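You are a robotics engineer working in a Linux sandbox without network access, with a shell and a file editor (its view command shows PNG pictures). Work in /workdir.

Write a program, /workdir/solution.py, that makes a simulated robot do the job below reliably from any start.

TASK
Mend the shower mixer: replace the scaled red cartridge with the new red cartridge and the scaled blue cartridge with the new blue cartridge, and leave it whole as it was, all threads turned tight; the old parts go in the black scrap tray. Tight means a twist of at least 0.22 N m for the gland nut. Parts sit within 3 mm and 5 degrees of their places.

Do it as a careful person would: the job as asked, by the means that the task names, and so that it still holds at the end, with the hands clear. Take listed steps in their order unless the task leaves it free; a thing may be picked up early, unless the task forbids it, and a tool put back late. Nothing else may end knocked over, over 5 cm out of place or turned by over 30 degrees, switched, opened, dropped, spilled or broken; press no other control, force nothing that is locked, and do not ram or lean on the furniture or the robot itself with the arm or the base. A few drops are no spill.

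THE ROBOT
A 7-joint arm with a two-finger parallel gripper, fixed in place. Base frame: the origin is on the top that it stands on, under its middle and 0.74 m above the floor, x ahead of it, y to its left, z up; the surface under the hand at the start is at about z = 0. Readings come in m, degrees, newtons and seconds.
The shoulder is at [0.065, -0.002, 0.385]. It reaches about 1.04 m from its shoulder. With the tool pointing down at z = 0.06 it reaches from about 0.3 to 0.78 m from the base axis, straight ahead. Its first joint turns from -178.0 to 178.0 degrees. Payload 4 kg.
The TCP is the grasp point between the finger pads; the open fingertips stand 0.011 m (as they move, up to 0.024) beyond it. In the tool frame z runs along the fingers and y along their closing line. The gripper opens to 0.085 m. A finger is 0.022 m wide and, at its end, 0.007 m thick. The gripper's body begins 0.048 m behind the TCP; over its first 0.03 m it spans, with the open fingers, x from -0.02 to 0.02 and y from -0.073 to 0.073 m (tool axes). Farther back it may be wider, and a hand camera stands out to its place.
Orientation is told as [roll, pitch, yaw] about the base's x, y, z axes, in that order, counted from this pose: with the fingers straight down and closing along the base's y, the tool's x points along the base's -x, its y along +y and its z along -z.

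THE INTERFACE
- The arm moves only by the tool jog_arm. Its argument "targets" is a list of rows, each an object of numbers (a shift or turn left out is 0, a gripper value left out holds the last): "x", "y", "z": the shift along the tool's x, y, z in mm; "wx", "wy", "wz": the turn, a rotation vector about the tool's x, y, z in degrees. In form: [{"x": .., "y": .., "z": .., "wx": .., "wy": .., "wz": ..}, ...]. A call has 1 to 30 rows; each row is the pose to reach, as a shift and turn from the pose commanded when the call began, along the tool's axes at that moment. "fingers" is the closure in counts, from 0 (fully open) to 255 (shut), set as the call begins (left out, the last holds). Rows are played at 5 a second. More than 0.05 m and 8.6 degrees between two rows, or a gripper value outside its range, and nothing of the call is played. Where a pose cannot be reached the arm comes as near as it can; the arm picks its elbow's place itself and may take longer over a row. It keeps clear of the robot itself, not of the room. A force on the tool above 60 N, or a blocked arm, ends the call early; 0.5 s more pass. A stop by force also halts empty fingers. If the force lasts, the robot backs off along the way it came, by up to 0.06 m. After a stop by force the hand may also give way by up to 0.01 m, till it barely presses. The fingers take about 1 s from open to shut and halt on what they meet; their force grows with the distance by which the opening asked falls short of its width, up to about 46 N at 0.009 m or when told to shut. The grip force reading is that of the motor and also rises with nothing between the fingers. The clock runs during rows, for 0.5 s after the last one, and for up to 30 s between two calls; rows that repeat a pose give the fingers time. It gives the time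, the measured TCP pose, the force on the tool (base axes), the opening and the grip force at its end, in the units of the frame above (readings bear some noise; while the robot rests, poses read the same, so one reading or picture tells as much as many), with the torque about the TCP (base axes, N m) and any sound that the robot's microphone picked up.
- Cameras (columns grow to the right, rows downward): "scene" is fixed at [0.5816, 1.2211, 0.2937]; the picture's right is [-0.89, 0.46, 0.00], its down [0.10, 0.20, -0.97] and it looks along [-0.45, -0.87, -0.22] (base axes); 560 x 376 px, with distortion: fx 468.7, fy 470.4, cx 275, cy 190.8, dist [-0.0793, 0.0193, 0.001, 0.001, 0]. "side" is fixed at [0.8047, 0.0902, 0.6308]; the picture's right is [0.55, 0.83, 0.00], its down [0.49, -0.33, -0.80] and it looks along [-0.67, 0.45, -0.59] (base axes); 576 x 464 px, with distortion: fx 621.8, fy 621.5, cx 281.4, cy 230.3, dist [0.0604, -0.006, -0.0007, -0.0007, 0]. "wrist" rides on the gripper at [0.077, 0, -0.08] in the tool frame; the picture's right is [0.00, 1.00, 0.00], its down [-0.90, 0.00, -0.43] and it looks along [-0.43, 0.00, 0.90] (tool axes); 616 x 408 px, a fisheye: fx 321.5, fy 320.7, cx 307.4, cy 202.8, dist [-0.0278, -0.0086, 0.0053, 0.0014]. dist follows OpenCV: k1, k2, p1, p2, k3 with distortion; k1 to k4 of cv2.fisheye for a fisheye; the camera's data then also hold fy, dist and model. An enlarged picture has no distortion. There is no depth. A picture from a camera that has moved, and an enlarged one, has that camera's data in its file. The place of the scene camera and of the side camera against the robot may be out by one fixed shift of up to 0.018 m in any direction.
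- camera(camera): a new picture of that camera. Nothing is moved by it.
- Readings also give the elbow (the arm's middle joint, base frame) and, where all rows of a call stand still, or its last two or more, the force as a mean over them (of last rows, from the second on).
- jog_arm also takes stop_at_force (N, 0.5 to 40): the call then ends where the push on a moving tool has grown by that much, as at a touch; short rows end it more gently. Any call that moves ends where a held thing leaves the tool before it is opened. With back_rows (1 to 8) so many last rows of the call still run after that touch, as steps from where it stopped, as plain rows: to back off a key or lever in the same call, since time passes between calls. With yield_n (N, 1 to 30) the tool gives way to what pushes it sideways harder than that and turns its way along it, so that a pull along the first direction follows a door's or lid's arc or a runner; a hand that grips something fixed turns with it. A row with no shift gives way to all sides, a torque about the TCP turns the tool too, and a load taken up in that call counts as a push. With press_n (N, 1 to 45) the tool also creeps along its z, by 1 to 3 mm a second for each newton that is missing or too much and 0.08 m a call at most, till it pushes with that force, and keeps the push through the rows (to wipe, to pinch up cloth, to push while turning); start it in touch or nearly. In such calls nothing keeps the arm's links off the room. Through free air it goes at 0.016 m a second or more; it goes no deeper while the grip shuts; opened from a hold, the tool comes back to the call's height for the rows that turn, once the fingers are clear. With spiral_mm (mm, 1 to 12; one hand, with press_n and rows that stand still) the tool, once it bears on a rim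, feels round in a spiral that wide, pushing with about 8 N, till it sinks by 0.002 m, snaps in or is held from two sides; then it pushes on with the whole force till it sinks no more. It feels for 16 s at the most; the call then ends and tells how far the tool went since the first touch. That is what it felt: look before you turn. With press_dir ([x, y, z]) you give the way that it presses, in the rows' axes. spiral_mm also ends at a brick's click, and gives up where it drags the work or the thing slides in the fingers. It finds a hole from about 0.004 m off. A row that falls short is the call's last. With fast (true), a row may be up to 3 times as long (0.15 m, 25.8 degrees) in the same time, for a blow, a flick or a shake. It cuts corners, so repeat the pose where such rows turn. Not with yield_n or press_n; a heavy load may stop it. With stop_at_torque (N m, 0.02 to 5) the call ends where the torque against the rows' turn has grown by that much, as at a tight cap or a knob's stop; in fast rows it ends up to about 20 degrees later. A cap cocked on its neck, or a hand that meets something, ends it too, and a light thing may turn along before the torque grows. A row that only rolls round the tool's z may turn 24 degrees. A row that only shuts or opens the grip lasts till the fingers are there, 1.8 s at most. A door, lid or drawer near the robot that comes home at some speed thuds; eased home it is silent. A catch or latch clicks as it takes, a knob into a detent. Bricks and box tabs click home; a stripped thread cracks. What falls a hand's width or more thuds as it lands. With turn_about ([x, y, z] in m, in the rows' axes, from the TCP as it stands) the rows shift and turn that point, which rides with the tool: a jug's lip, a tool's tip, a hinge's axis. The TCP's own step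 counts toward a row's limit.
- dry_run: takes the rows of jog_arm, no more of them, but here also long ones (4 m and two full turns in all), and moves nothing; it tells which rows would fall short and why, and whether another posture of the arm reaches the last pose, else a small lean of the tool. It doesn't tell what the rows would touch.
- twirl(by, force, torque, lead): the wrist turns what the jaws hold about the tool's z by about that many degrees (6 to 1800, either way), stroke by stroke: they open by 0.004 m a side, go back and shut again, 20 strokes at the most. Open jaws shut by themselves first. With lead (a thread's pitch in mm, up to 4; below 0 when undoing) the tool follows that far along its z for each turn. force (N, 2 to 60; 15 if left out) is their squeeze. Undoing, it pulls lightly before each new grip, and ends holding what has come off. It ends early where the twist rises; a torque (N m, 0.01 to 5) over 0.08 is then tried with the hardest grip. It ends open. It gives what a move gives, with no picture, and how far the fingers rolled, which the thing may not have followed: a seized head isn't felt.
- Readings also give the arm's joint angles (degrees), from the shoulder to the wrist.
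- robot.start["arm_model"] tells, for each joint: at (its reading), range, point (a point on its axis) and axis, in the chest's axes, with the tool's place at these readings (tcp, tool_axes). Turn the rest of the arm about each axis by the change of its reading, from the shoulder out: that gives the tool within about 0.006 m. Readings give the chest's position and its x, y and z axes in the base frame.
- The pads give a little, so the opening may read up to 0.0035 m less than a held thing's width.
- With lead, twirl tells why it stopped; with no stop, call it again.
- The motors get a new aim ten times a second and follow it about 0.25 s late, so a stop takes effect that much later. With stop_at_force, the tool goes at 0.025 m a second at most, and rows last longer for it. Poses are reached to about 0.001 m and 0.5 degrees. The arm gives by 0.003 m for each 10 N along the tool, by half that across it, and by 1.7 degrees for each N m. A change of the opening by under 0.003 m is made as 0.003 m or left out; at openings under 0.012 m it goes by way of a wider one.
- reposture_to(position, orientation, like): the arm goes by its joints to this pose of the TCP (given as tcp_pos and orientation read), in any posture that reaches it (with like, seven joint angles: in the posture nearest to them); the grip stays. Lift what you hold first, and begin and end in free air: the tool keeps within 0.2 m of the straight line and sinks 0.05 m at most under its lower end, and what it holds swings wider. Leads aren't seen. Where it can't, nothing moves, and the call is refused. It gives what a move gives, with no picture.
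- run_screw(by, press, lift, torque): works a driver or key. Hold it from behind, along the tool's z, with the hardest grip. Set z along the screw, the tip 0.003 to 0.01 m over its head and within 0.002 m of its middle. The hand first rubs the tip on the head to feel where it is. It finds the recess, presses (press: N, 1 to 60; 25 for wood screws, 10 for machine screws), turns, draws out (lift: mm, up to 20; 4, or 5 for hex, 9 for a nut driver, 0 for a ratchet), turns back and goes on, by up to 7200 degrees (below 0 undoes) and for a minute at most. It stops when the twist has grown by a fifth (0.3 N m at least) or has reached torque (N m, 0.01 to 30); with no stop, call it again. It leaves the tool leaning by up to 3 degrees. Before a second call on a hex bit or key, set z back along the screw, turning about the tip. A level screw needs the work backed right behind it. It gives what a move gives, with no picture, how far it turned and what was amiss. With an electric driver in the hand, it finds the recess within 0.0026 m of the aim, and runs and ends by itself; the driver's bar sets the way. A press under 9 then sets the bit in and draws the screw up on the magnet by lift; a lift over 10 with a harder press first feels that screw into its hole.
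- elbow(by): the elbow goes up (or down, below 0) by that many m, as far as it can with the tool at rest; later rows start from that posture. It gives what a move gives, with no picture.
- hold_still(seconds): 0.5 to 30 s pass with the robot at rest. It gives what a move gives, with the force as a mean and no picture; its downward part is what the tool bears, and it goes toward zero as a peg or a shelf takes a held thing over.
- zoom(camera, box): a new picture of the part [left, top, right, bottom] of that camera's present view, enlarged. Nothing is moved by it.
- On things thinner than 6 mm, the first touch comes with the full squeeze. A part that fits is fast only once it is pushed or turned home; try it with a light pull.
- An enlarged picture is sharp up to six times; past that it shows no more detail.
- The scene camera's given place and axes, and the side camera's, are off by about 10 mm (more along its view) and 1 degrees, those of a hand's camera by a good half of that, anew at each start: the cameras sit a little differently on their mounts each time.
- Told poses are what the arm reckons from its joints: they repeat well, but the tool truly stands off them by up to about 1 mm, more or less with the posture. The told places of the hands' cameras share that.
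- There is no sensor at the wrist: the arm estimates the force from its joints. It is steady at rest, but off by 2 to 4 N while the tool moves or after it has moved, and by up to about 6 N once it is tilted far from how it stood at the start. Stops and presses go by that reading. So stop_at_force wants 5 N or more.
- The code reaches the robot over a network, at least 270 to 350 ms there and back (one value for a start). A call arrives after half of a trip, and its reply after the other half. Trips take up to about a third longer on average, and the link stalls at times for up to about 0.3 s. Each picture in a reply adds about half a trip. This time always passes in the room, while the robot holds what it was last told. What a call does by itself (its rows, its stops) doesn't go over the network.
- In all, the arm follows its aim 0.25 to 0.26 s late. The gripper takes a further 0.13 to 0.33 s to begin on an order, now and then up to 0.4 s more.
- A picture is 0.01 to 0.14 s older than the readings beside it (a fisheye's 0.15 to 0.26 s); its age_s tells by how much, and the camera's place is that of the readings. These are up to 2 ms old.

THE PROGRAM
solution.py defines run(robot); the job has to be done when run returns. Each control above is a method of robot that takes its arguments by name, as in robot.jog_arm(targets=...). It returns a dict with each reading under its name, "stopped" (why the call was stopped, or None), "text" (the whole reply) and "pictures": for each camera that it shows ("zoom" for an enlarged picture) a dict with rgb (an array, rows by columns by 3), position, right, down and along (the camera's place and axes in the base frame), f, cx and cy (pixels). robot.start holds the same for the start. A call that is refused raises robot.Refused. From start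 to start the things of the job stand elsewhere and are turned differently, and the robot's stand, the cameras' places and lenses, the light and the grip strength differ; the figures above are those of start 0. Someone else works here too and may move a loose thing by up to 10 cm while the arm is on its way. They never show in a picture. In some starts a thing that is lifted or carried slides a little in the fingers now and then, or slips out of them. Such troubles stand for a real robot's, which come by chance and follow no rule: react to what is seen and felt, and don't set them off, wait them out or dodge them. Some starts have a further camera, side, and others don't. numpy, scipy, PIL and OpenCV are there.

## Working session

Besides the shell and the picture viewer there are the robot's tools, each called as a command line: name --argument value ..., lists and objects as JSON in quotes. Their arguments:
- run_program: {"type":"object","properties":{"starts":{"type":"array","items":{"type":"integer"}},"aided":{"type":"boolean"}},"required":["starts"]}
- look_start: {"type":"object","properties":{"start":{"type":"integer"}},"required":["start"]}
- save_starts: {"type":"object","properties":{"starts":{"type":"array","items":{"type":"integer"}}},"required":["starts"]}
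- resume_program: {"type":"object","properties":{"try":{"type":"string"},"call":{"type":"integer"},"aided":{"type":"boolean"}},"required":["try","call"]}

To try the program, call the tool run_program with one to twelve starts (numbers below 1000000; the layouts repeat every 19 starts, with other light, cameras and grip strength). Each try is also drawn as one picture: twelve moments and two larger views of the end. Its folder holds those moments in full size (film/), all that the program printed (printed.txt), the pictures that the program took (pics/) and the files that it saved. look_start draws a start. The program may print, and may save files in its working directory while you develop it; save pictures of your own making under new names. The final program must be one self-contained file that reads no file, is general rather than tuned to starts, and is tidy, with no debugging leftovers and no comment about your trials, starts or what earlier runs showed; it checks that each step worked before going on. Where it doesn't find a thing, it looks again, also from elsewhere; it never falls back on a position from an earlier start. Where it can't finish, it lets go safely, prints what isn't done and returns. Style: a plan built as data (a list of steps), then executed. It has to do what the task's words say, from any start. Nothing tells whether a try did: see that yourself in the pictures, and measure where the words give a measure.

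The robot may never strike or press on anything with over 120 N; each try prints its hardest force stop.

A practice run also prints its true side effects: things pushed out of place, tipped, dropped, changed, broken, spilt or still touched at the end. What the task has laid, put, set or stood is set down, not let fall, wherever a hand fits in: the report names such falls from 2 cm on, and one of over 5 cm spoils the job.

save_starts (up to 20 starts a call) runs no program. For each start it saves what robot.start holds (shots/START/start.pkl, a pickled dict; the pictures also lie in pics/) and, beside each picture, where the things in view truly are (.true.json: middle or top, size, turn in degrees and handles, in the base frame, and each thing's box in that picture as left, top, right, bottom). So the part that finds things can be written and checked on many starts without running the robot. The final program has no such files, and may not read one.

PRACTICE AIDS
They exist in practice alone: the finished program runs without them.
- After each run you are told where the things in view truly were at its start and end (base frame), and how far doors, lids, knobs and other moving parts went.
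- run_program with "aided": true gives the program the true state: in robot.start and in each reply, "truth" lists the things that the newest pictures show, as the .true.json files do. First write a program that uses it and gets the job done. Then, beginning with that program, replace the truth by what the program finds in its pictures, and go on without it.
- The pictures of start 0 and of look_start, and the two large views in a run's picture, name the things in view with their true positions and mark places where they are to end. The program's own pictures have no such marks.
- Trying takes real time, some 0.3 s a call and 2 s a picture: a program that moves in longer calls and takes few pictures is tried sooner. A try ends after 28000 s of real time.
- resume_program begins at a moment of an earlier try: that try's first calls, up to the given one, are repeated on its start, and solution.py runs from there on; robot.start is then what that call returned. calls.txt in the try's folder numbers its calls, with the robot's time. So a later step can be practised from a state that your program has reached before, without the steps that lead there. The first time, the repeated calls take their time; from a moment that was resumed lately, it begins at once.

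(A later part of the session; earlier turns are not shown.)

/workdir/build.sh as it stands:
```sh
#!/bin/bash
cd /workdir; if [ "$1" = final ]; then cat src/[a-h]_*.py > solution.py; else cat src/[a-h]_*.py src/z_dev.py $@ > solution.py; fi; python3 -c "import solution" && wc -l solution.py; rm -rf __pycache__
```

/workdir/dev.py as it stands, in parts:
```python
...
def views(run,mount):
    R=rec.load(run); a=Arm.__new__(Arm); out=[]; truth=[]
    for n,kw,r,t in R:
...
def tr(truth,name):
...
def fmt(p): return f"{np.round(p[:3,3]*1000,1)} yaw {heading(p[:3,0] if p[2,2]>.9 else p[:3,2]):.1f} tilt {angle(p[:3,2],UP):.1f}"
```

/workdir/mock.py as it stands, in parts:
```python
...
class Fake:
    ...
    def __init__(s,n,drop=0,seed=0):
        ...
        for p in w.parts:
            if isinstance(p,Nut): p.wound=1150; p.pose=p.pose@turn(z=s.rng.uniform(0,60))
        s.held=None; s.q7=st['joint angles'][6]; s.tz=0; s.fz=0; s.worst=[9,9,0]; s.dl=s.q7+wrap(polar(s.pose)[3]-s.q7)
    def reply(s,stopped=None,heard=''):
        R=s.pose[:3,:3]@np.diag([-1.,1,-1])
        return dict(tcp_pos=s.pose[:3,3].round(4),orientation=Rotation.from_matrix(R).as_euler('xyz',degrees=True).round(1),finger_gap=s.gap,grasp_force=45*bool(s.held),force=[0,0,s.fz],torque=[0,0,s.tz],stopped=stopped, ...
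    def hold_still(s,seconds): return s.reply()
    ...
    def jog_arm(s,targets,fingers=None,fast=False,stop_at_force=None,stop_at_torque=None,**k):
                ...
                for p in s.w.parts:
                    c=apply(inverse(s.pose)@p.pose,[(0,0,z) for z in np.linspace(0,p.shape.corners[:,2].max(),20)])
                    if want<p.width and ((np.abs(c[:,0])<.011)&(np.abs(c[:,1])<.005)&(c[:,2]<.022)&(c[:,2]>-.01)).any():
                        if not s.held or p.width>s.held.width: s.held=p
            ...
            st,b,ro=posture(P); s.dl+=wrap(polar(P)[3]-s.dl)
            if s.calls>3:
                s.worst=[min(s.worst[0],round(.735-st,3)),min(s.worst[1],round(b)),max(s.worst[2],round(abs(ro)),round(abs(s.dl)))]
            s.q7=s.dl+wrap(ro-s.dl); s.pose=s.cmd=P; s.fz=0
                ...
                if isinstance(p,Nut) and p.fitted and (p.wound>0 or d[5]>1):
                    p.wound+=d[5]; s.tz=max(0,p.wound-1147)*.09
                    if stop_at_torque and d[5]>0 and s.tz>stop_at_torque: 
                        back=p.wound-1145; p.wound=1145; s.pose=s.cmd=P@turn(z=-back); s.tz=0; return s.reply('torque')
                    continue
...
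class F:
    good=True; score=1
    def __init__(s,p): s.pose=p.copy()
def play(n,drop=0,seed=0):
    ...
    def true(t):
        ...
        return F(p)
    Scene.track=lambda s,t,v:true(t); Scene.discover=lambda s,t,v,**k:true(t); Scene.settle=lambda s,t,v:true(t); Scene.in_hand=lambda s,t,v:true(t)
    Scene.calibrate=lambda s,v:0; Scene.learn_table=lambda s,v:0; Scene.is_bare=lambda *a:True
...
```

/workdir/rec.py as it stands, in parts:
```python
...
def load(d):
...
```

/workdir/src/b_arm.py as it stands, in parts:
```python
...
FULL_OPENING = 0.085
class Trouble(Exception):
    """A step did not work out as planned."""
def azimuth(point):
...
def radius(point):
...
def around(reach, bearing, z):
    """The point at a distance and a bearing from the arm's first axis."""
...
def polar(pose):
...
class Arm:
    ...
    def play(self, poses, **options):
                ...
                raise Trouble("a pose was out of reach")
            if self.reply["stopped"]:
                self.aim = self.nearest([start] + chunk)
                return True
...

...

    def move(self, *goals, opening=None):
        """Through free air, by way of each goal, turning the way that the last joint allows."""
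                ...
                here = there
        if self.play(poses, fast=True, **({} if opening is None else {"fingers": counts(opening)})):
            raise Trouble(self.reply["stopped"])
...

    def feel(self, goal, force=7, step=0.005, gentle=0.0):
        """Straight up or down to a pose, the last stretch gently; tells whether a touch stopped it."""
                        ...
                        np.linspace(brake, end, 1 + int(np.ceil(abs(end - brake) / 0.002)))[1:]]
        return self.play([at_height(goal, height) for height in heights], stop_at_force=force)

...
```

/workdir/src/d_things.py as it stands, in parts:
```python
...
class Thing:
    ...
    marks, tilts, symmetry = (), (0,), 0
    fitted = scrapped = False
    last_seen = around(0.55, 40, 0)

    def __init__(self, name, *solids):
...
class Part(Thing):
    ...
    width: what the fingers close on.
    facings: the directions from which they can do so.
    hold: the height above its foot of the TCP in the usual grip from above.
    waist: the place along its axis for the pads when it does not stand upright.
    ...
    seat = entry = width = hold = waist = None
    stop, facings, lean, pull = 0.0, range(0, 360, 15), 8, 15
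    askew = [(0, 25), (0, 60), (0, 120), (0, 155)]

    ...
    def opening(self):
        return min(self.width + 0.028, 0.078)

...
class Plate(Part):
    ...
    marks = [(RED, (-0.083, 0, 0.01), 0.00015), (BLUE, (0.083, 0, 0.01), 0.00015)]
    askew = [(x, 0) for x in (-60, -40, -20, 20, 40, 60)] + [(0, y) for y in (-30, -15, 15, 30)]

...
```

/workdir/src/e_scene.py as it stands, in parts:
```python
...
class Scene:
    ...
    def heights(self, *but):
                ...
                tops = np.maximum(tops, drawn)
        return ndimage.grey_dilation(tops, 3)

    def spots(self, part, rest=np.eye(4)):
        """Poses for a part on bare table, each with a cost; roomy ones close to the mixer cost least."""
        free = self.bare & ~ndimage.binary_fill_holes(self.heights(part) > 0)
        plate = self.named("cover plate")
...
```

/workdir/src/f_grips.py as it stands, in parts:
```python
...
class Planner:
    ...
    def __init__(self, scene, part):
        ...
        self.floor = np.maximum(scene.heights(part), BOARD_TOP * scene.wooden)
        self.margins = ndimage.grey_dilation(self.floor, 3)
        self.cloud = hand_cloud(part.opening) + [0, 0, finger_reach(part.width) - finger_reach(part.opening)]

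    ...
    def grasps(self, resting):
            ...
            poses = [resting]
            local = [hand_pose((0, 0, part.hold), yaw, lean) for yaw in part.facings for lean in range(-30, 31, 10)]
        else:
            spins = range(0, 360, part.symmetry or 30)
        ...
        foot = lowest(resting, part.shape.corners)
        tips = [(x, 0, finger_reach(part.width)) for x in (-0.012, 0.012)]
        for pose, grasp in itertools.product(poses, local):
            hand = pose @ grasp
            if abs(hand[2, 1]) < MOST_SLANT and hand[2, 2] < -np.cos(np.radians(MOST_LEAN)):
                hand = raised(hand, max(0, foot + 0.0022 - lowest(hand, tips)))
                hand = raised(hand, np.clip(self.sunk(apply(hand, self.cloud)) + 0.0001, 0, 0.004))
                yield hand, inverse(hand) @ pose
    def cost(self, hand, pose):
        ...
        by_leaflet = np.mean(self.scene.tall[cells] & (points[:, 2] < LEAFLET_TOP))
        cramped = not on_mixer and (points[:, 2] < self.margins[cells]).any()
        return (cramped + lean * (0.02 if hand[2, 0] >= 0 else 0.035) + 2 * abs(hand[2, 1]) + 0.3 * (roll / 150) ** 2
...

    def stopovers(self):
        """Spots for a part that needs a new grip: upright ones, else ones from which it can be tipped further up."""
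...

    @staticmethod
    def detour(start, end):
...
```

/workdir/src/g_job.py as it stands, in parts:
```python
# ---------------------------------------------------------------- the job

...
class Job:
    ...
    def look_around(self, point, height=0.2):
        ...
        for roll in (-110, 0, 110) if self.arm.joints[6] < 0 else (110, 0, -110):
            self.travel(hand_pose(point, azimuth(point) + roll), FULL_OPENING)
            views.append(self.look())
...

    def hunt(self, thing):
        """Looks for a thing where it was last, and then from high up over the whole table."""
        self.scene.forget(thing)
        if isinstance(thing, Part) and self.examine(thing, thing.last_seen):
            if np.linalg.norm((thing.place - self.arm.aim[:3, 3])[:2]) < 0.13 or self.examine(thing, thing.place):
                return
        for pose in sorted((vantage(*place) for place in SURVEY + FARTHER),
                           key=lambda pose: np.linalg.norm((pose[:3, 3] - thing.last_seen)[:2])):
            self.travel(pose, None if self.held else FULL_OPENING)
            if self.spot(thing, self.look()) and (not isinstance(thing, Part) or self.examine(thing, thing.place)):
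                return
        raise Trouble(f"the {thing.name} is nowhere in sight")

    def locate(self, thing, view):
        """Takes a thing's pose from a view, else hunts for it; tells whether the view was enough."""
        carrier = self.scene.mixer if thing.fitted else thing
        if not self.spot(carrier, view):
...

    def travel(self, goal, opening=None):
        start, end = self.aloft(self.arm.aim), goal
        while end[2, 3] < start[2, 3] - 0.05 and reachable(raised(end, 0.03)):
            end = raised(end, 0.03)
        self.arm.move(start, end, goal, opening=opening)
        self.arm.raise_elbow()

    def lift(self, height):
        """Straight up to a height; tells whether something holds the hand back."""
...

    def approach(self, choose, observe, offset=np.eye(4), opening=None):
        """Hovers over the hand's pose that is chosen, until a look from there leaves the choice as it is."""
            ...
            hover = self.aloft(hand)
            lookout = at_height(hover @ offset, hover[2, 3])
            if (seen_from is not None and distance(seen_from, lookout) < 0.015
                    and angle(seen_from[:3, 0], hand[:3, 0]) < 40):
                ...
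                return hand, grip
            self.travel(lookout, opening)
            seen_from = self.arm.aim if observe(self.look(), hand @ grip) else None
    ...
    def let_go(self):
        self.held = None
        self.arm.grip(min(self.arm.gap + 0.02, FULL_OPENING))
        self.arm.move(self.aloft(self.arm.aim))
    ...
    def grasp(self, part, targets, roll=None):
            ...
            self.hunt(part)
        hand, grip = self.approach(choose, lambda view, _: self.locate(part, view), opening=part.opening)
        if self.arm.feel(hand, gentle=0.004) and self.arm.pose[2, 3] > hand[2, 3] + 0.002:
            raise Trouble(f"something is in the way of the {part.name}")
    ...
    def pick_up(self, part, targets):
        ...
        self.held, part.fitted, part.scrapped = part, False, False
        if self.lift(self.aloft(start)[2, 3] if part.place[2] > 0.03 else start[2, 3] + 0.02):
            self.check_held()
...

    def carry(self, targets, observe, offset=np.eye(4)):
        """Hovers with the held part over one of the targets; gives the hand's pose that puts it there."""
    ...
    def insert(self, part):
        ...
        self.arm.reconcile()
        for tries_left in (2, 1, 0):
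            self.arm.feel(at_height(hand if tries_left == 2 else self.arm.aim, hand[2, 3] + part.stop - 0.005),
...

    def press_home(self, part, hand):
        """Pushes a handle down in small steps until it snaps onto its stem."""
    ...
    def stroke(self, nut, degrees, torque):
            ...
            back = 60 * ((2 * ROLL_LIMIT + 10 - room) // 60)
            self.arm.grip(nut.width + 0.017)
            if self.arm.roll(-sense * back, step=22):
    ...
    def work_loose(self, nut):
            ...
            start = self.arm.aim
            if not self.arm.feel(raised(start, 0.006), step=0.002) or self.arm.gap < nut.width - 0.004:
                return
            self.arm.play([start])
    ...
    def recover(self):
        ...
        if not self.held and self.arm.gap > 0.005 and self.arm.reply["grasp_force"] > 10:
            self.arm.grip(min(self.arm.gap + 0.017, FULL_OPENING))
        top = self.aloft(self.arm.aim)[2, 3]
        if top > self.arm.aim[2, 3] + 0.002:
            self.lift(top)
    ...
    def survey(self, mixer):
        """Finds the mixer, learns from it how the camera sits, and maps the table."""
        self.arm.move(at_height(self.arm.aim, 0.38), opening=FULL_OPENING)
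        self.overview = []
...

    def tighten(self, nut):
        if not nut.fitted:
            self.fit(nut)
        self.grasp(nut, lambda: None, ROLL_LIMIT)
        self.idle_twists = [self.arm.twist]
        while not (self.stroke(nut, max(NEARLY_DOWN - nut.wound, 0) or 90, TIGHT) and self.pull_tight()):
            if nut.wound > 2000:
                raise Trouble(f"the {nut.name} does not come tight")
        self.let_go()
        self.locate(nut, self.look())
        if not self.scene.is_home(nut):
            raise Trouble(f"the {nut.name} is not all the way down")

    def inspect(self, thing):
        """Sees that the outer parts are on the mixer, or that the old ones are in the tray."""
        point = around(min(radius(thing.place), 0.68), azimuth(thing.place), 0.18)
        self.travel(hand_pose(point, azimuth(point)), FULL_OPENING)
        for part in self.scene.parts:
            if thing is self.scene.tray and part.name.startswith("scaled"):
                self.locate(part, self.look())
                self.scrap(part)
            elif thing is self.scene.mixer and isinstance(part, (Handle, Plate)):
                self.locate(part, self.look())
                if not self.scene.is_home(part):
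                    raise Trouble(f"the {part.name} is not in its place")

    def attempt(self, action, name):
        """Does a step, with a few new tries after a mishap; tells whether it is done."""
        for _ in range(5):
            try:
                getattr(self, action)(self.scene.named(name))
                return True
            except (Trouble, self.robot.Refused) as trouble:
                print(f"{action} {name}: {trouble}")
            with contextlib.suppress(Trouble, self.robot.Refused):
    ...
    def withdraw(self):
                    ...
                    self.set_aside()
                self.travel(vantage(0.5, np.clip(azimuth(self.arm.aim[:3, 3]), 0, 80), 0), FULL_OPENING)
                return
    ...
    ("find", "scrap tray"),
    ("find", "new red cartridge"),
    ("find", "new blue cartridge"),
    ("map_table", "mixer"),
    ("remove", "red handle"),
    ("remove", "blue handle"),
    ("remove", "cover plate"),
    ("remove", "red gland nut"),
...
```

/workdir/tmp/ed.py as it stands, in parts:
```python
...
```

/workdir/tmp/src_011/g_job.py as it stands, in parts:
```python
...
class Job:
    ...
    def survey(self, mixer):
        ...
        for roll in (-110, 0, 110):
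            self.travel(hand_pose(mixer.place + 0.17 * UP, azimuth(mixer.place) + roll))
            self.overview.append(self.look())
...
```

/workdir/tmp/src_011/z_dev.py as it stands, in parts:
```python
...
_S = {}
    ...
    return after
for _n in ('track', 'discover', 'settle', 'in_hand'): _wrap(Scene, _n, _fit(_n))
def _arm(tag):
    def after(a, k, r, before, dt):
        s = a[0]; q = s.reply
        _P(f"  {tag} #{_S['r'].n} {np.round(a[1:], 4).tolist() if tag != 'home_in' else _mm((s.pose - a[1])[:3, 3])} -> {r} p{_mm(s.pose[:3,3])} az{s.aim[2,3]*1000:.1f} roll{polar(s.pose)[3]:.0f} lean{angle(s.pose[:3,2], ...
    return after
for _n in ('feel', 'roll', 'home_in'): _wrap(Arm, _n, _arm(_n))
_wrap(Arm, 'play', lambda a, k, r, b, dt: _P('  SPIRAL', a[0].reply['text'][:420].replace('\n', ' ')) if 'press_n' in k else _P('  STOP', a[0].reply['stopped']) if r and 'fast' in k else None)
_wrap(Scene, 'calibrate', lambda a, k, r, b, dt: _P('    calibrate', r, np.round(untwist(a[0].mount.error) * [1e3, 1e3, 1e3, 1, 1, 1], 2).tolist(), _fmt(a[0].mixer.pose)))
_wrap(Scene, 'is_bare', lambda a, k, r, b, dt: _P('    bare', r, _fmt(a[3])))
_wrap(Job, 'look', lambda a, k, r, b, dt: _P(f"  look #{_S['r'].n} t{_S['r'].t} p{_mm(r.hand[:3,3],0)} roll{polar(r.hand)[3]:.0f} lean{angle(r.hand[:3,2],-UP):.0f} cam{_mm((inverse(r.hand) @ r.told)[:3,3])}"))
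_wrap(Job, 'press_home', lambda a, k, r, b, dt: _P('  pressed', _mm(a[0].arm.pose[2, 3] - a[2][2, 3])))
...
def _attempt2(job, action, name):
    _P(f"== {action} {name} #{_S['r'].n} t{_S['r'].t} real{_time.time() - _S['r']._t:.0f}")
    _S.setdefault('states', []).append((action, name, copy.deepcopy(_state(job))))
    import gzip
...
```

```bash
cd /workdir && python3 - <<'EOF'
exec(open('/workdir/tmp/ed.py').read())
f='/workdir/src/b_arm.py'
sub(f,'''            if self.reply["stopped"]:
                self.aim = self.nearest''','''            if "left the tool" in self.reply["text"]:
                self.aim = self.pose.copy()
                raise Trouble("the load slipped")
            if self.reply["stopped"]:
                self.aim = self.nearest''')
f='/workdir/src/d_things.py'
sub(f,'''    fitted = scrapped = False
    last_seen = around(0.55, 40, 0)
''','''    fitted, scrapped, last_seen = False, False, None
''')
f='/workdir/src/g_job.py'
sub(f,''' or self.arm.gap < nut.width - 0.004:
                return''',''':
                return''')
cut(f,'    def hunt(self','    def locate(self','''    def hunt(self, thing):
        """Looks for a thing where it was last, and then from high up over the whole table."""
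        self.scene.forget(thing)
        views, small = [vantage(*place) for place in SURVEY + FARTHER], isinstance(thing, Part)
        if thing.last_seen is not None:
            if small and self.examine(thing, thing.last_seen):
                if np.linalg.norm((thing.place - thing.last_seen)[:2]) < 0.13 or self.examine(thing, thing.place):
                    return
            views.sort(key=lambda pose: np.linalg.norm((pose[:3, 3] - thing.last_seen)[:2]))
        for pose in views:
            self.travel(pose, None if self.held else FULL_OPENING)
            if self.spot(thing, self.look()) and (not small or self.examine(thing, thing.place)):
                return
        raise Trouble(f"the {thing.name} is nowhere in sight")

''')
cut(f,'''        for tries_left in (2, 1, 0):''','    def press_home','''        line, depth = hand, hand[2, 3] + part.stop
        for tries_left in (2, 1, 0):
            self.arm.feel(at_height(line, depth - 0.005), step=0.003, gentle=0.014)
            self.check_held()
            if self.arm.pose[2, 3] < depth + 0.0025:
                return hand
            if tries_left:
                self.arm.play([self.arm.aim] * 2, press_n=8, spiral_mm=2, press_dir=list(-self.arm.aim[2, :3]))
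                line = self.arm.aim
        raise Trouble(f"the {part.name} does not go on")

''')
cut(f,'    def tighten(self','    def attempt','''    def tighten(self, nut):
        """Screws a nut down, slowly at the end, until it is tight; takes it off for a new start if it won't be."""
        if not nut.fitted:
            self.fit(nut)
        self.grasp(nut, lambda: None, ROLL_LIMIT)
        self.idle_twists, tight = [self.arm.twist], False
        for _ in range(14):
            left = NEARLY_DOWN - nut.wound
            tight = self.stroke(nut, left if left > 1 else 90, TIGHT) and self.pull_tight()
            if tight:
                break
        self.let_go()
        self.locate(nut, self.look())
        if not (tight and self.scene.is_home(nut)):
            self.remove(nut)
            raise Trouble(f"the {nut.name} did not come tight on its seat")

    def inspect(self, thing):
        """Sees that the outer parts are on the mixer, or that the old ones are in the tray."""
        point = around(min(radius(thing.place), 0.68), azimuth(thing.place), 0.18)
        self.travel(hand_pose(point, azimuth(point)), FULL_OPENING)
        view = self.look()
        if thing is self.scene.tray:
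            seen = [thing] + [part for part in self.scene.parts if part.name.startswith("scaled")]
        else:
            seen = [part for part in self.scene.parts if isinstance(part, (Handle, Plate))]
        for other in seen:
            self.locate(other, view)
            if other.name.startswith("scaled"):
                self.scrap(other)
            elif other is not thing and not self.scene.is_home(other):
                raise Trouble(f"the {other.name} is not in its place")

''')
sub(f,'''    ("find", "new red cartridge"),
    ("find", "new blue cartridge"),
    ("map_table", "mixer"),
''','''    ("map_table", "mixer"),
    ("find", "new red cartridge"),
    ("find", "new blue cartridge"),
''')
sub(f,'''        for _ in range(5):
            try:''','''        for _ in range(6):
            try:''')
f='/workdir/src/z_dev.py'
sub(f,"for _n in ('track', 'discover', 'settle', 'in_hand')","for _n in ('track', 'discover', 'settle', 'in_hand', 'pin_down')")
cut(f,"def _arm(tag):","_wrap(Arm, 'play'",'''def _arm(tag):
    def after(a, k, r, before, dt):
        s = a[0]; q = s.reply
        _P(f"  {tag} #{_S['r'].n} {_mm(a[1][:3, 3]) if tag == 'feel' else np.round(a[1], 1)} -> {r} p{_mm(s.pose[:3,3])} roll{polar(s.pose)[3]:.0f} lean{angle(s.pose[:3,2],-UP):.1f} F{q['force']} Tz{s.twist} gap{s.gap}")
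    return after
for _n in ('feel', 'roll'): _wrap(Arm, _n, _arm(_n))
''')
sub(f,'''_wrap(Job, 'look', lambda a, k, r, b, dt: _P(f"  look #{_S['r'].n} t{_S['r'].t} p{_mm(r.hand[:3,3],0)} roll{polar(r.hand)[3]:.0f} lean{angle(r.hand[:3,2],-UP):.0f} cam{_mm((inverse(r.hand) @ r.told)[:3,3])}"))''',
'''def _looked(a, k, r, b, dt):
    _P(f"  look #{_S['r'].n} t{_S['r'].t} p{_mm(r.hand[:3,3],0)} roll{polar(r.hand)[3]:.0f} lean{angle(r.hand[:3,2],-UP):.0f}")
    st = _state(a[0]); st['maps'] = dict(table_colour=a[0].scene.table_colour)
    with open('looks.pkl', 'ab') as f: _pickle.dump(st, f)
_wrap(Job, 'look', _looked)
_wrap(Job, 'examine', lambda a, k, r, b, dt: _P('  EXAMINED', a[1].name, r, a[1].fitted, '' if a[1].pose is None else _fmt(a[1].pose), [{k: v for k, v in t.items() if k in ('centre', 'tilt', 'yaw')} for t in _S['r'].truth if a[1].name.split()[-1] in t['name'] and (a[1].name.split()[0] in t['name'] or 'nut' in t['name'])]))''')
sub(f,'''    _S.setdefault('states', [])''','''    _S['job'] = job
    _S.setdefault('states', [])''')
open('/workdir/src/y_drop.py','w').write('''

_play = Arm.play
def _play2(arm, poses, **k):
    job = _S.get('job'); rng = _S.setdefault('rng', np.random.default_rng(int(abs(_S['r'].start['pictures']['wrist']['rgb'].astype(int).sum()))))
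    done = _S.setdefault('dropped', {})
    if job and job.held and k.get('fast') and len(poses) > 3 and np.linalg.norm((poses[-1] - arm.aim)[:2, 3]) > 0.05 and done.get(job.held.name, 0) < _MOST and rng.random() < _RATE:
        done[job.held.name] = done.get(job.held.name, 0) + 1
        moving = [i for i, p in enumerate(poses) if np.linalg.norm((p - arm.aim)[:2, 3]) > 0.002]
        n = int(rng.integers(max(moving[0] - 1, 0), len(poses)))
        if n: _play(arm, poses[:n], fast=True)
        _P('  DROP', job.held.name, _fmt(arm.aim @ job.grip), 'in mixer frame', _mm(apply(inverse(job.scene.mixer.pose), (arm.aim @ job.grip)[:3, 3]), 0))
        _play(arm, poses[n:n + 3], fast=True, fingers=counts(arm.gap + 0.006))
        arm.grip(0)
        raise Trouble('dropped on purpose')
    return _play(arm, poses, **k)
Arm.play = _play2
_RATE, _MOST = 0.6, 1
''')
f='/workdir/mock.py'
sub(f,"    good=True; score=1\n","    good=True; score=1; weight=1\n")
sub(f,"Scene.settle=lambda s,t,v:true(t);","Scene.pin_down=lambda s,t,v:true(t); Scene.refine=lambda s,t,p,v:true(t); Scene.settle=lambda s,t,v:true(t) if w.named(t.name).fitted else types.SimpleNamespace(good=False,weight=0);")
sub(f,"stopped=stopped,text='',","stopped=stopped,text='left the tool' if stopped=='slipped' else '',")
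sub(f,"p.wound+=d[5]; s.tz=max(0,p.wound-1147)*.09","p.wound+=d[5]; s.tz=max(0,p.wound-1087)*.09")
sub(f,"back=p.wound-1145; p.wound=1145;","back=p.wound-1085; p.wound=1085;")
sub(f,"p.wound=1150;","p.wound=1090;")
EOF
./build.sh && timeout 550 python3 mock.py q 0 0 3 7 12
```

```text
1723 solution.py
The mixer is mended.
0 t 733 calls 257 pics 55 cpu 15 worst [np.float64(0.01), 9, 150] []
     down new blue cartridge [282.6 230.2  17.3] yaw 30.0 tilt 99.5 lean 0
fit new blue cartridge: the fingers missed the new blue cartridge
fit new blue cartridge: the fingers missed the new blue cartridge
fit new blue cartridge: the fingers missed the new blue cartridge
fit new blue cartridge: the fingers missed the new blue cartridge
fit new blue cartridge: the fingers missed the new blue cartridge
fit new blue cartridge: the fingers missed the new blue cartridge
Not done: fit new blue cartridge; fit blue gland nut; tighten blue gland nut; fit cover plate; fit red handle; fit blue handle; inspect scrap tray; inspect mixer
3 t 631 calls 199 pics 45 cpu 76 worst [np.float64(0.039), 9, 154] ['cover plate', 'red handle', 'blue handle', 'blue gland nut', 'new blue cartridge']
The mixer is mended.
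7 t 732 calls 257 pics 55 cpu 14 worst [np.float64(0.04), 9, 152] []
The mixer is mended.
12 t 737 calls 257 pics 55 cpu 13 worst [np.float64(0.007), 9, 150] []
```

```bash
cd /workdir && cat > tmp/an4.py <<'EOF'
import sys; sys.path.insert(0,'.')
from mock import *
r=Fake(3); sc=r.w; p=sc.named('new blue cartridge'); print(r.T['new blue cartridge'], r.T['cartridge board'])
c=sc.cells.reshape(*CELLS,3); l=apply(inverse(sc.mixer.pose),c); sc.bare=(np.abs(l[...,1])<.2)&(np.abs(l[...,0])<.5)
p.pose=standing(.2826,.2302,0,30)@p.rests[1]
pl=Planner(sc,p)
for hand,grip in pl.grasps(p.pose):
    c=pl.cost(hand,hand@grip)
    if c<np.inf: print(round(c,2),'lean',round(angle(hand[:3,2],-UP)),'slant',round(hand[2,1],2),'alpha',round(angle(grip[2,:3],-UP)),np.round(apply(grip,[(0,0,.04),(0,0,.048),(0,0,.056)])*1000)[:,[0,2]].tolist(), round(lowest(hand,pl.cloud)*1000,1))
EOF
python3 tmp/an4.py | head -50
```

```text
{'name': 'new blue cartridge', 'centre': [0.461, 0.323, 0.011], 'size': [0.027, 0.027, 0.07], 'yaw': 100.0, 'tilt': 99, 'foot_top_z': [-0.01, 0.033], 'box': [191, 207, 209, 229]} {'name': 'cartridge board', 'centre': [0.26, 0.204, 0.01], 'size': [0.22, 0.28, 0.02], 'yaw': 97.0, 'tilt': 0, 'foot_top_z': [0.0, 0.02], 'box': [160, 137, 267, 207]}
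1.73 lean 50 slant -0.0 alpha 50 [[5.0, 25.0], [12.0, 20.0], [18.0, 15.0]] 0.6
1.56 lean 44 slant -0.0 alpha 55 [[1.0, 23.0], [8.0, 18.0], [15.0, 14.0]] 1.6
1.38 lean 40 slant -0.0 alpha 60 [[0.0, 23.0], [7.0, 19.0], [14.0, 15.0]] 1.6
1.21 lean 35 slant -0.0 alpha 65 [[-1.0, 23.0], [6.0, 19.0], [14.0, 16.0]] 1.5
1.03 lean 30 slant -0.0 alpha 70 [[-2.0, 22.0], [5.0, 20.0], [13.0, 17.0]] 1.4
0.86 lean 24 slant -0.0 alpha 75 [[-3.0, 22.0], [4.0, 20.0], [12.0, 18.0]] 1.4
0.68 lean 19 slant -0.0 alpha 80 [[-4.0, 21.0], [3.0, 20.0], [11.0, 18.0]] 1.3
0.51 lean 14 slant -0.0 alpha 85 [[-6.0, 20.0], [2.0, 19.0], [10.0, 19.0]] 1.3
0.48 lean 9 slant -0.0 alpha 90 [[-7.0, 19.0], [1.0, 19.0], [9.0, 19.0]] 1.3
0.67 lean 4 slant -0.0 alpha 95 [[-7.0, 17.0], [1.0, 18.0], [9.0, 19.0]] 1.2
1.33 lean 0 slant -0.0 alpha 100 [[-8.0, 16.0], [-0.0, 17.0], [8.0, 19.0]] 1.2
1.73 lean 50 slant 0.0 alpha 50 [[5.0, 25.0], [12.0, 20.0], [18.0, 15.0]] 0.6
1.56 lean 44 slant 0.0 alpha 55 [[1.0, 23.0], [8.0, 18.0], [15.0, 14.0]] 1.6
1.38 lean 40 slant 0.0 alpha 60 [[0.0, 23.0], [7.0, 19.0], [14.0, 15.0]] 1.6
1.21 lean 35 slant 0.0 alpha 65 [[-1.0, 23.0], [6.0, 19.0], [14.0, 16.0]] 1.5
1.03 lean 30 slant 0.0 alpha 70 [[-2.0, 22.0], [5.0, 20.0], [13.0, 17.0]] 1.4
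0.86 lean 24 slant 0.0 alpha 75 [[-3.0, 22.0], [4.0, 20.0], [12.0, 18.0]] 1.4
0.68 lean 19 slant 0.0 alpha 80 [[-4.0, 21.0], [3.0, 20.0], [11.0, 18.0]] 1.3
0.51 lean 14 slant 0.0 alpha 85 [[-6.0, 20.0], [2.0, 19.0], [10.0, 19.0]] 1.3
0.48 lean 9 slant 0.0 alpha 90 [[-7.0, 19.0], [1.0, 19.0], [9.0, 19.0]] 1.3
0.67 lean 4 slant 0.0 alpha 95 [[-7.0, 17.0], [1.0, 18.0], [9.0, 19.0]] 1.2
1.33 lean 0 slant 0.0 alpha 100 [[-8.0, 16.0], [-0.0, 17.0], [8.0, 19.0]] 1.2
```

```bash
cd /workdir && python3 - <<'EOF'
exec(open('/workdir/tmp/ed.py').read())
f='/workdir/src/f_grips.py'
sub(f,'''        tips = [(x, 0, finger_reach(part.width)) for x in (-0.012, 0.012)]
''','''        tips = [(x, 0, finger_reach(part.width)) for x in (-0.012, 0.012)]
        fingers = self.cloud[self.cloud[:, 2] > 0]
''')
sub(f,'''self.sunk(apply(hand, self.cloud)) + 0.0001''','''self.sunk(apply(hand, fingers)) + 0.0001''')
cut(f,'    def stopovers(self','    @staticmethod','''    def tipping(self, pose, rest):
        """The least cost of taking the part from a pose and putting it down there on another of its sides."""
        ends = [(0, standing(*pose[:2, 3], 0, yaw) @ rest) for yaw in range(0, 360, 45)]
        costs = [(self.cost(hand, hand @ grip), hand, grip) for hand, grip in self.grasps(pose)
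                 if angle(grip[2, :3], -rest[2, :3]) < MOST_LEAN]
        return min((cost + self.place(grip, ends, hand)[0] for cost, hand, grip in costs if cost < np.inf),
                   default=np.inf)

    def stopovers(self):
        """Spots for a part that needs a new grip: upright ones, else ones from which it can be tipped further up."""
        part, found = self.part, self.scene.spots(self.part)
        for before, rest in zip(part.rests, part.rests[1:]):
            if part.pose[2, 2] < rest[2, 2] + 0.7:
                found += [(price + self.tipping(pose, before) + 10 * (1 - rest[2, 2]), pose)
                          for price, pose in self.scene.spots(part, rest)[:120:2]]
        return sorted(found, key=lambda pair: pair[0])

''')
f='/workdir/mock.py'
sub(f,"max(),20)])","max(),80)])")
sub(f,"if want<p.width and ((np.abs(c[:,0])<.011)&(np.abs(c[:,1])<.005)&(c[:,2]<.022)&(c[:,2]>-.01)).any():","if want<p.width and ((np.abs(c[:,0])<.011)&(np.abs(c[:,1])<.005)&(c[:,2]<finger_reach(p.width))&(c[:,2]>-.012)).sum()>=8:")
EOF
./build.sh && (timeout 570 python3 mock.py q 0 3 22 41 60 > tmp/o1.txt & timeout 570 python3 mock.py q 0.004 0 1 2 4 5 > tmp/o2.txt; wait; cat tmp/o1.txt tmp/o2.txt | cut -c1-200)
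```

```text
1730 solution.py
     down new blue cartridge [112.9 637.5  17.3] yaw -0.0 tilt 99.5 lean 0
The mixer is mended.
3 t 805 calls 279 pics 61 cpu 36 worst [np.float64(0.019), 9, 154] []
The mixer is mended.
3 t 767 calls 268 pics 58 cpu 31 worst [np.float64(0.039), 9, 152] []
The mixer is mended.
3 t 772 calls 270 pics 58 cpu 29 worst [np.float64(0.039), 9, 155] []
The mixer is mended.
3 t 766 calls 267 pics 58 cpu 34 worst [np.float64(0.039), 9, 150] []
   DROP blue handle [372.3 510.8  21. ] yaw 44.7 tilt 90.0 0.6 59
remove blue handle: the load slipped
     down blue handle [318.5 578.1  21. ] yaw -60.0 tilt 90.0 lean 0
The mixer is mended.
0 t 792 calls 276 pics 62 cpu 36 worst [np.float64(0.01), 9, 150] []
The mixer is mended.
1 t 734 calls 257 pics 55 cpu 21 worst [np.float64(-0.004), 9, 150] []
   DROP red handle [229.3 591.4   0. ] yaw 96.4 tilt 0.0 0.62 74
fit red handle: the load slipped
The mixer is mended.
2 t 768 calls 268 pics 64 cpu 19 worst [np.float64(0.032), 9, 151] []
The mixer is mended.
4 t 731 calls 257 pics 55 cpu 13 worst [np.float64(0.034), 9, 150] []
   DROP scaled red cartridge [243.4 670.9   0. ] yaw 100.3 tilt 0.0 0.7 75
scrap scaled red cartridge: the load slipped
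   DROP scaled red cartridge [181.9 607.6  17.3] yaw -25.9 tilt 99.5 0.62 79
scrap scaled red cartridge: the load slipped
     down scaled red cartridge [607.  328.2  17.3] yaw 135.0 tilt 99.5 lean 0
   DROP new blue cartridge [601.5 183.1  17.3] yaw -39.4 tilt 99.5 0.57 19
fit new blue cartridge: the load slipped
     down new blue cartridge [588.6 340.8  17.3] yaw -75.0 tilt 99.5 lean 1
The mixer is mended.
5 t 921 calls 315 pics 81 cpu 65 worst [np.float64(0.031), 9, 153] []
```

```bash
cd /workdir && python3 - <<'EOF'
exec(open('/workdir/tmp/ed.py').read())
f='/workdir/mock.py'
sub(f,"            if s.calls>3:\n","            if s.calls>3 and (st>.7305 or abs(ro)>165): print('   FAR',round(st,4),round(ro),np.round(P[:3,3],3),round(angle(P[:3,2],-UP)),[x.name for x in __import__('traceback').extract_stack()][-7:-2])\n            if s.calls>3:\n")
EOF
(timeout 570 python3 mock.py q 0 1 2 5 6 8 9 10 11 > tmp/o1.txt & timeout 570 python3 mock.py q 0 13 14 15 16 17 18 > tmp/o2.txt; wait; cat tmp/o1.txt tmp/o2.txt | grep -v mended | cut -c1-200)
```

```text
   FAR 0.7385 48 [0.626 0.465 0.168] 0 ['insert', 'carry', 'approach', 'travel', 'move']
   FAR 0.7385 48 [0.626 0.465 0.168] 0 ['insert', 'carry', 'approach', 'travel', 'move']
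   FAR 0.7385 48 [0.626 0.465 0.168] 0 ['insert', 'carry', 'approach', 'travel', 'move']
1 t 734 calls 257 pics 55 cpu 16 worst [np.float64(-0.004), 9, 150] []
2 t 732 calls 257 pics 57 cpu 13 worst [np.float64(0.032), 9, 151] []
5 t 734 calls 257 pics 57 cpu 22 worst [np.float64(0.01), 9, 153] []
6 t 731 calls 258 pics 55 cpu 17 worst [np.float64(0.017), 9, 150] []
8 t 736 calls 256 pics 55 cpu 17 worst [np.float64(0.032), 9, 154] []
9 t 732 calls 258 pics 56 cpu 22 worst [np.float64(0.01), 9, 150] []
10 t 732 calls 257 pics 55 cpu 18 worst [np.float64(0.04), 9, 150] []
11 t 734 calls 258 pics 55 cpu 13 worst [np.float64(0.02), 9, 150] []
13 t 731 calls 257 pics 55 cpu 15 worst [np.float64(0.021), 9, 150] []
14 t 735 calls 257 pics 55 cpu 16 worst [np.float64(0.007), 9, 154] []
15 t 732 calls 257 pics 56 cpu 18 worst [np.float64(0.018), 9, 152] []
16 t 727 calls 257 pics 55 cpu 13 worst [np.float64(0.043), 9, 154] []
17 t 732 calls 257 pics 56 cpu 22 worst [np.float64(0.01), 9, 150] []
18 t 732 calls 257 pics 55 cpu 23 worst [np.float64(0.007), 9, 150] []
```

```bash
cd /workdir && python3 - <<'EOF'
exec(open('/workdir/tmp/ed.py').read())
f='/workdir/src/g_job.py'
sub(f,'''            lookout = at_height(hover @ offset, hover[2, 3])
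''','''            lookouts = (at_height(hover @ aside, hover[2, 3]) for aside in (offset, inverse(offset)))
            lookout = next(filter(reachable, lookouts), hover)
''')
EOF
./build.sh && timeout 300 python3 mock.py q 0 1 && cat > tmp/an5.py <<'EOF'
import sys; sys.path.insert(0,'.')
from dev import *
import gzip,pickle
def restore(st):
    sc=Scene(); sc.mount.error=st['mount']
    for k,v in st['maps'].items(): setattr(sc,k,v)
    for n,d in st['things'].items(): sc.named(n).__dict__.update(d)
    return sc
S=pickle.load(gzip.open('runs/011_start0/states.pkl.gz'))
sc=restore([s for a,n,s in S if n=='red gland nut'][0])
V=[v for v in views('runs/011_start0',sc.mount) if not v.zoom]
for i,v in enumerate(V):
    t=tr(v.truth,'cover'); print(i,v.file[-16:],np.round(v.hand[:3,3],3),t and (t['centre'],t['tilt'],t['yaw']))
p=sc.named('cover plate'); print(fmt(p.pose)); sc.forget(p)
t0=time.time(); f=sc.pin_down(p,V[13:15]); print(f.score,f.count,fmt(f.pose),apply(f.pose,(0,0,.005)),time.time()-t0)
p.pose=f.pose; pl=Planner(sc,p)
for hand,grip in pl.grasps(p.pose): print(round(pl.cost(hand,hand@grip),2),round(angle(hand[:3,2],-UP)),np.round(grip[:3,3]*1000,1))
EOF
python3 tmp/an5.py
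```

```text
1731 solution.py
The mixer is mended.
1 t 733 calls 257 pics 55 cpu 15 worst [np.float64(0.009), 9, 150] []Traceback (most recent call last):
  File "/workdir/tmp/an5.py", line 11, in <module>
    V=[v for v in views('runs/011_start0',sc.mount) if not v.zoom]
                  ~~~~~^^^^^^^^^^^^^^^^^^^^^^^^^^^^
  File "/workdir/dev.py", line 7, in views
    if 'tcp_pos' in r: a.read(r)
                       ~~~~~~^^^
  File "<string>", line 203, in read
AttributeError: 'Arm' object has no attribute 'heard'. Did you mean: 'read'?
```

```bash
cd /workdir && sed -i 's/R=rec.load(run); a=Arm.__new__(Arm); out=\[\]/R=rec.load(run); a=Arm.__new__(Arm); a.heard=""; out=[]/' dev.py && cat >> dev.py <<'EOF'
import gzip,pickle
def restore(st):
    sc=Scene(); sc.mount.error=st['mount']
    for k,v in st['maps'].items(): setattr(sc,k,v)
    for n,d in st['things'].items(): sc.named(n).__dict__.update(d)
    return sc
def looks(run):
    out=[]
    with open(run+'/looks.pkl','rb') as f:
        while True:
            try: out.append(pickle.load(f))
            except EOFError: return out
def states(run): return pickle.load(gzip.open(run+'/states.pkl.gz'))
EOF
python3 tmp/an5.py
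```

```text
0 cs/000_wrist.png [0.21  0.409 0.337] ([0.2, 0.532, 0.076], 0, 113.0)
1 cs/004_wrist.png [0.159 0.562 0.36 ] ([0.2, 0.532, 0.076], 0, 113.0)
2 cs/006_wrist.png [0.395 0.461 0.36 ] ([0.2, 0.532, 0.076], 0, 113.0)
3 cs/009_wrist.png [0.569 0.259 0.359] ([0.2, 0.532, 0.076], 0, 113.0)
4 cs/011_wrist.png [0.63  0.    0.361] ([0.2, 0.532, 0.076], 0, 113.0)
5 cs/014_wrist.png [0.208 0.54  0.168] ([0.2, 0.532, 0.076], 0, 113.0)
6 cs/016_wrist.png [0.204 0.538 0.171] ([0.2, 0.532, 0.076], 0, 113.0)
7 cs/020_wrist.png [0.203 0.537 0.17 ] ([0.2, 0.532, 0.076], 0, 113.0)
8 cs/023_wrist.png [0.219 0.487 0.169] ([0.2, 0.532, 0.076], 0, 113.0)
9 cs/035_wrist.png [0.417 0.397 0.172] ([0.2, 0.532, 0.076], 0, 113.0)
10 cs/048_wrist.png [0.418 0.397 0.169] ([0.2, 0.532, 0.076], 0, 113.0)
11 cs/050_wrist.png [0.179 0.579 0.17 ] ([0.2, 0.532, 0.076], 0, 113.0)
12 cs/059_wrist.png [0.326 0.396 0.17 ] ([0.2, 0.532, 0.076], 0, 113.0)
13 cs/068_wrist.png [0.328 0.398 0.168] ([0.2, 0.532, 0.076], 0, 113.0)
14 cs/071_wrist.png [0.199 0.532 0.168] ([0.2, 0.532, 0.076], 0, 113.0)
15 cs/084_wrist.png [0.396 0.462 0.36 ] ([0.278, 0.52, 0.011], 10, 109.0)
16 cs/089_wrist.png [0.22  0.487 0.169] ([0.278, 0.52, 0.011], 10, 109.0)
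17 cs/121_wrist.png [0.357 0.607 0.17 ] ([0.278, 0.52, 0.011], 10, 109.0)
18 cs/133_wrist.png [0.358 0.608 0.168] ([0.278, 0.52, 0.011], 10, 109.0)
19 cs/135_wrist.png [0.219 0.486 0.17 ] ([0.278, 0.52, 0.011], 10, 109.0)
20 cs/146_wrist.png [0.276 0.738 0.206] ([0.278, 0.52, 0.011], 10, 109.0)
21 cs/157_wrist.png [0.276 0.735 0.17 ] ([0.278, 0.52, 0.011], 10, 109.0)
22 cs/159_wrist.png [0.292 0.159 0.169] ([0.278, 0.52, 0.011], 10, 109.0)
23 cs/169_wrist.png [0.2   0.463 0.206] ([0.278, 0.52, 0.011], 10, 109.0)
24 cs/182_wrist.png [0.218 0.485 0.168] ([0.278, 0.52, 0.011], 10, 109.0)
25 cs/184_wrist.png [0.358 0.608 0.168] ([0.278, 0.52, 0.011], 10, 109.0)
26 cs/194_wrist.png [0.201 0.463 0.168] ([0.278, 0.52, 0.011], 10, 109.0)
27 cs/209_wrist.png [0.219 0.488 0.169] ([0.278, 0.52, 0.011], 10, 109.0)
28 cs/211_wrist.png [0.218 0.486 0.167] ([0.278, 0.52, 0.011], 10, 109.0)
29 cs/239_wrist.png [0.219 0.485 0.168] ([0.278, 0.52, 0.011], 10, 109.0)
30 cs/241_wrist.png [0.179 0.579 0.168] ([0.278, 0.52, 0.011], 10, 109.0)
[275.6 520.7   0.2] yaw 109.3 tilt 0.0
0.39596365388077087 298 [611.5 408.9  49.9] yaw 24.3 tilt 30.7 [0.61380647 0.40995966 0.05420707] 1.501133918762207
inf 2 [11.   0.  19.1]
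inf 11 [ 7.5  0.  20.7]
inf 21 [ 3.8  0.  21.7]
inf 31 [ 0.  0. 22.]
inf 41 [-3.8  0.  21.7]
inf 51 [-7.5  0.  20.7]
inf 61 [-11.    0.   19.1]
inf 61 [11.  -0.  19.1]
inf 51 [ 7.5 -0.  20.7]
inf 41 [ 3.8 -0.  21.7]
inf 31 [-0. -0. 22.]
inf 21 [-3.8 -0.  21.7]
inf 11 [-7.5 -0.  20.7]
0.42 2 [-11.   -0.   19.1]
```

```bash
cd /workdir && sed -i 's/V\[13:15\]/[V[15],V[16],V[18]]/; /^for i,v in enumerate/,+1d' tmp/an5.py && python3 tmp/an5.py
```

```text
[275.6 520.7   0.2] yaw 109.3 tilt 0.0
0.8742548364347312 903 [276.  520.3   6. ] yaw 109.2 tilt 10.9 [0.2769042  0.52066283 0.01093586] 3.047553062438965
inf 32 [13.   0.8 22.4]
inf 23 [ 8.9  0.8 24.4]
inf 15 [ 4.5  0.8 25.5]
inf 11 [ 0.   0.8 25.9]
inf 14 [-4.5  0.8 25.5]
inf 22 [-8.8  0.8 24.4]
inf 31 [-12.9   0.8  22.5]
inf 31 [12.9 -0.8 22.5]
inf 22 [ 8.8 -0.8 24.4]
inf 14 [ 4.5 -0.8 25.5]
inf 11 [-0.  -0.8 25.9]
inf 15 [-4.5 -0.8 25.5]
inf 23 [-8.9 -0.8 24.4]
inf 32 [-13.   -0.8  22.4]
```

```bash
cd /workdir && cat >> tmp/an5.py <<'EOF'
hand=[h for h,g in pl.grasps(p.pose)][3]
pts=apply(hand,pl.cloud); d=pl.floor[cell_of(pts)]-pts[:,2]; k=np.argsort(-d)[:400:40]
print(np.round(apply(inverse(sc.mixer.pose),p.place)*1000))
print(np.round(np.c_[pl.cloud[k],apply(inverse(sc.mixer.pose),pts[k]),d[k]]*1000))
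EOF
python3 tmp/an5.py | tail -11
```

```text
[-41. -66.   6.]
[[  -6.  -39.   21.  -45.  -28.   19.   52.]
 [ -10.  -71.  -30.  -47.   -5.   75.   35.]
 [ -10.  -73.  -56.  -47.   -9.  101.    9.]
 [   6.   45.   21.  -38. -110.    3.   -3.]
 [ -12.   50.   11.  -56. -116.   11.  -11.]
 [  -6.   54.    2.  -51. -122.   20.  -20.]
 [   0.   39.   -5.  -44. -109.   29.  -29.]
 [ -12.   52.  -17.  -57. -124.   39.  -39.]
 [  20.   70.  -27.  -26. -145.   45.  -45.]
 [  12.   57.  -30.  -34. -132.   51.  -50.]]
```

```bash
cd /workdir && python3 - <<'EOF'
exec(open('/workdir/tmp/ed.py').read())
f='/workdir/src/d_things.py'
sub(f,'''    facings: the directions from which they can do so.
''','''    facings, holds_at: the directions from which they can do so, and the places along its x.
''')
sub(f,'''    stop, facings, lean, pull = 0.0, range(0, 360, 15), 8, 15
''','''    stop, facings, holds_at, lean, pull = 0.0, range(0, 360, 15), (0,), 8, 15
''')
sub(f,'''        return min(self.width + 0.028, 0.078)''','''        return self.width + 0.016''')
sub(f,'''    askew = [(x, 0) for x in''','''    holds_at = (0, -0.02, 0.02, -0.04, 0.04, -0.06, 0.06)
    askew = [(x, 0) for x in''')
f='/workdir/src/e_scene.py'
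sub(f,'''        return ndimage.grey_dilation(tops, 3)''','''        return tops''')
sub(f,'''        free = self.bare & ~ndimage.binary_fill_holes(self.heights(part) > 0)''','''        free = self.bare & ~ndimage.binary_fill_holes(ndimage.grey_dilation(self.heights(part), 3) > 0)''')
f='/workdir/src/f_grips.py'
sub(f,'''        self.margins = ndimage.grey_dilation(self.floor, 3)
''','''        self.margins = [ndimage.grey_dilation(self.floor, size) for size in (3, 5, 7)]
''')
sub(f,'''            local = [hand_pose((0, 0, part.hold), yaw, lean) for yaw in part.facings for lean in range(-30, 31, 10)]
''','''            local = [hand_pose((x, 0, part.hold), yaw, lean)
                     for x in part.holds_at for yaw in part.facings for lean in range(-30, 31, 10)]
''')
cut(f,'        cramped = not on_mixer','    def tipping','''        cramped = 0 if on_mixer else sum((points[:, 2] < margin[cells]).any() for margin in self.margins)
        off_centre = abs((inverse(pose) @ hand)[0, 3])
        return (0.7 * cramped + lean * (0.02 if hand[2, 0] >= 0 else 0.035) + 2 * abs(hand[2, 1]) + 15 * off_centre
                + 0.3 * (roll / 150) ** 2 + 20 * max(stretch - 0.69, 0) + 0.04 * max(28 - bend, 0)
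                + (by_leaflet > 0) + 20 * by_leaflet)

''')
f='/workdir/src/b_arm.py'
sub(f,'''    def feel(self, goal, force=7, step=0.005, gentle=0.0):''','''    def feel(self, goal, force=7, step=0.005, gentle=0.0, **options):''')
sub(f,'''for height in heights], stop_at_force=force)''','''for height in heights], stop_at_force=force, **options)''')
sub(f,'''    def move(self, *goals, opening=None):''','''    def move(self, *goals, **options):''')
sub(f,'''fast=True, **({} if opening is None else {"fingers": counts(opening)})):''','''fast=True, **options):''')
f='/workdir/src/g_job.py'
sub(f,'''    def travel(self, goal, opening=None):
''','''    def travel(self, goal):
        """Up, across and down to a pose; an empty hand opens on the way."""
''')
sub(f,'''        self.arm.move(start, end, goal, opening=opening)''','''        self.arm.move(start, end, goal, fingers=counts(0 if self.held else FULL_OPENING))''')
s=open(f).read()
s=s.replace(", None if self.held else FULL_OPENING)",")").replace("+ roll), FULL_OPENING)","+ roll))").replace("azimuth(point)), FULL_OPENING)","azimuth(point)))").replace("0, 80), 0), FULL_OPENING)","0, 80), 0))")
s=s.replace("offset=np.eye(4), opening=None):","offset=np.eye(4)):").replace("self.travel(lookout, opening)","self.travel(lookout)").replace("self.locate(part, view), opening=part.opening)","self.locate(part, view))")
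s=s.replace("        if self.arm.feel(hand, gentle=0.004) and self.arm.pose[2, 3] > hand[2, 3] + 0.002:","        self.arm.feel(hand, gentle=0.004, fingers=counts(part.opening))\n        if self.arm.pose[2, 3] > hand[2, 3] + 0.0025:")
s=s.replace("self.arm.move(at_height(self.arm.aim, 0.38), opening=FULL_OPENING)","self.arm.move(at_height(self.arm.aim, 0.38))")
s=s.replace("min(self.arm.gap + 0.02, FULL_OPENING)","self.arm.gap + 0.016").replace("min(self.arm.gap + 0.017, FULL_OPENING)","self.arm.gap + 0.016").replace("self.arm.grip(nut.width + 0.017)","self.arm.grip(nut.opening)")
open(f,'w').write(s)
f='/workdir/src/y_drop.py'
sub(f,"if n: _play(arm, poses[:n], fast=True)","if n: _play(arm, poses[:n], **k)")
EOF
grep -n "OPENING" src/g_job.py; ./build.sh; python3 tmp/an5.py | head -100 | grep -v ^inf | head -20; timeout 500 python3 mock.py q 0 3 4 7
```

```text
124:        self.arm.move(start, end, goal, fingers=counts(0 if self.held else FULL_OPENING))
161:        self.arm.grip(FULL_OPENING)
1737 solution.py
[275.6 520.7   0.2] yaw 109.3 tilt 0.0
0.8742548364347312 903 [276.  520.3   6. ] yaw 109.2 tilt 10.9 [0.2769042  0.52066283 0.01093586] 4.375774621963501
3.62 15 [-34.9   0.7  32.2]
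3.49 11 [-40.    0.4  24. ]
3.42 14 [-43.8   0.7  18.2]
3.61 22 [-46.4   0.8  10.7]
3.99 22 [46.4 -0.8 10.7]
3.77 14 [43.8 -0.7 18.2]
3.53 11 [40.  -0.4 24. ]
3.63 15 [34.9 -0.7 32.2]
4.14 31 [-64.9   0.8  -7.5]
4.56 31 [64.9 -0.8 -7.5]
     down new blue cartridge [112.9 637.5  17.3] yaw 0.0 tilt 99.5 lean 0
The mixer is mended.
3 t 803 calls 278 pics 61 cpu 41 worst [np.float64(0.019), 9, 154] []
The mixer is mended.
4 t 731 calls 257 pics 55 cpu 19 worst [np.float64(0.034), 9, 150] []
The mixer is mended.
7 t 734 calls 258 pics 55 cpu 18 worst [np.float64(0.047), 9, 152] []
```

```bash
cd /workdir && python3 - <<'EOF'
exec(open('/workdir/tmp/ed.py').read())
f='/workdir/src/g_job.py'
sub(f,'''        self.arm.move(start, end, goal, fingers=counts(0 if self.held else FULL_OPENING))''','''        self.arm.move(start, end, goal, **({} if self.held else {"fingers": counts(FULL_OPENING)}))''')
sub(f,'''        if self.lift(self.aloft(start)[2, 3] if part.place[2] > 0.03 else start[2, 3] + 0.02):''','''        if self.lift():''')
cut(f,'    def lift(self','    def approach','''    def lift(self):
        """Straight up until the hand is clear of the work; tells whether something holds it back."""
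        return self.arm.feel(self.aloft(self.arm.aim), self.held.pull if self.held else 15)

''')
cut(f,'''        top = self.aloft(self.arm.aim)[2, 3]
        if top > self.arm.aim''','    # -------------','''        self.lift()

''')
EOF
./build.sh; timeout 500 python3 mock.py q 0.004 4 5
```

```text
1735 solution.py
The mixer is mended.
4 t 759 calls 257 pics 55 cpu 20 worst [np.float64(0.034), 9, 150] []
   DROP scaled red cartridge [243.4 670.9   0. ] yaw 100.3 tilt 0.0 0.7 75
scrap scaled red cartridge: the load slipped
   DROP scaled red cartridge [270.8 623.7  17.3] yaw -25.9 tilt 99.5 0.66 71
scrap scaled red cartridge: the load slipped
scrap scaled red cartridge: there is no way to take the scaled red cartridge
scrap scaled red cartridge: there is no way to take the scaled red cartridge
scrap scaled red cartridge: there is no way to take the scaled red cartridge
scrap scaled red cartridge: there is no way to take the scaled red cartridge
Not done: scrap scaled red cartridge; fit new red cartridge; fit red gland nut; tighten red gland nut; remove blue gland nut; scrap scaled blue cartridge; fit new blue cartridge; fit blue gland nut; tighten blue gland nut; fit cover plate; fit red handle; fit blue handle; inspect scrap tray; inspect mixer
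5 t 275 calls 87 pics 31 cpu 26 worst [np.float64(0.031), 9, 150] ['cover plate', 'red handle', 'red gland nut', 'new red cartridge', 'blue handle', 'scaled blue cartridge', 'new blue cartridge']
```

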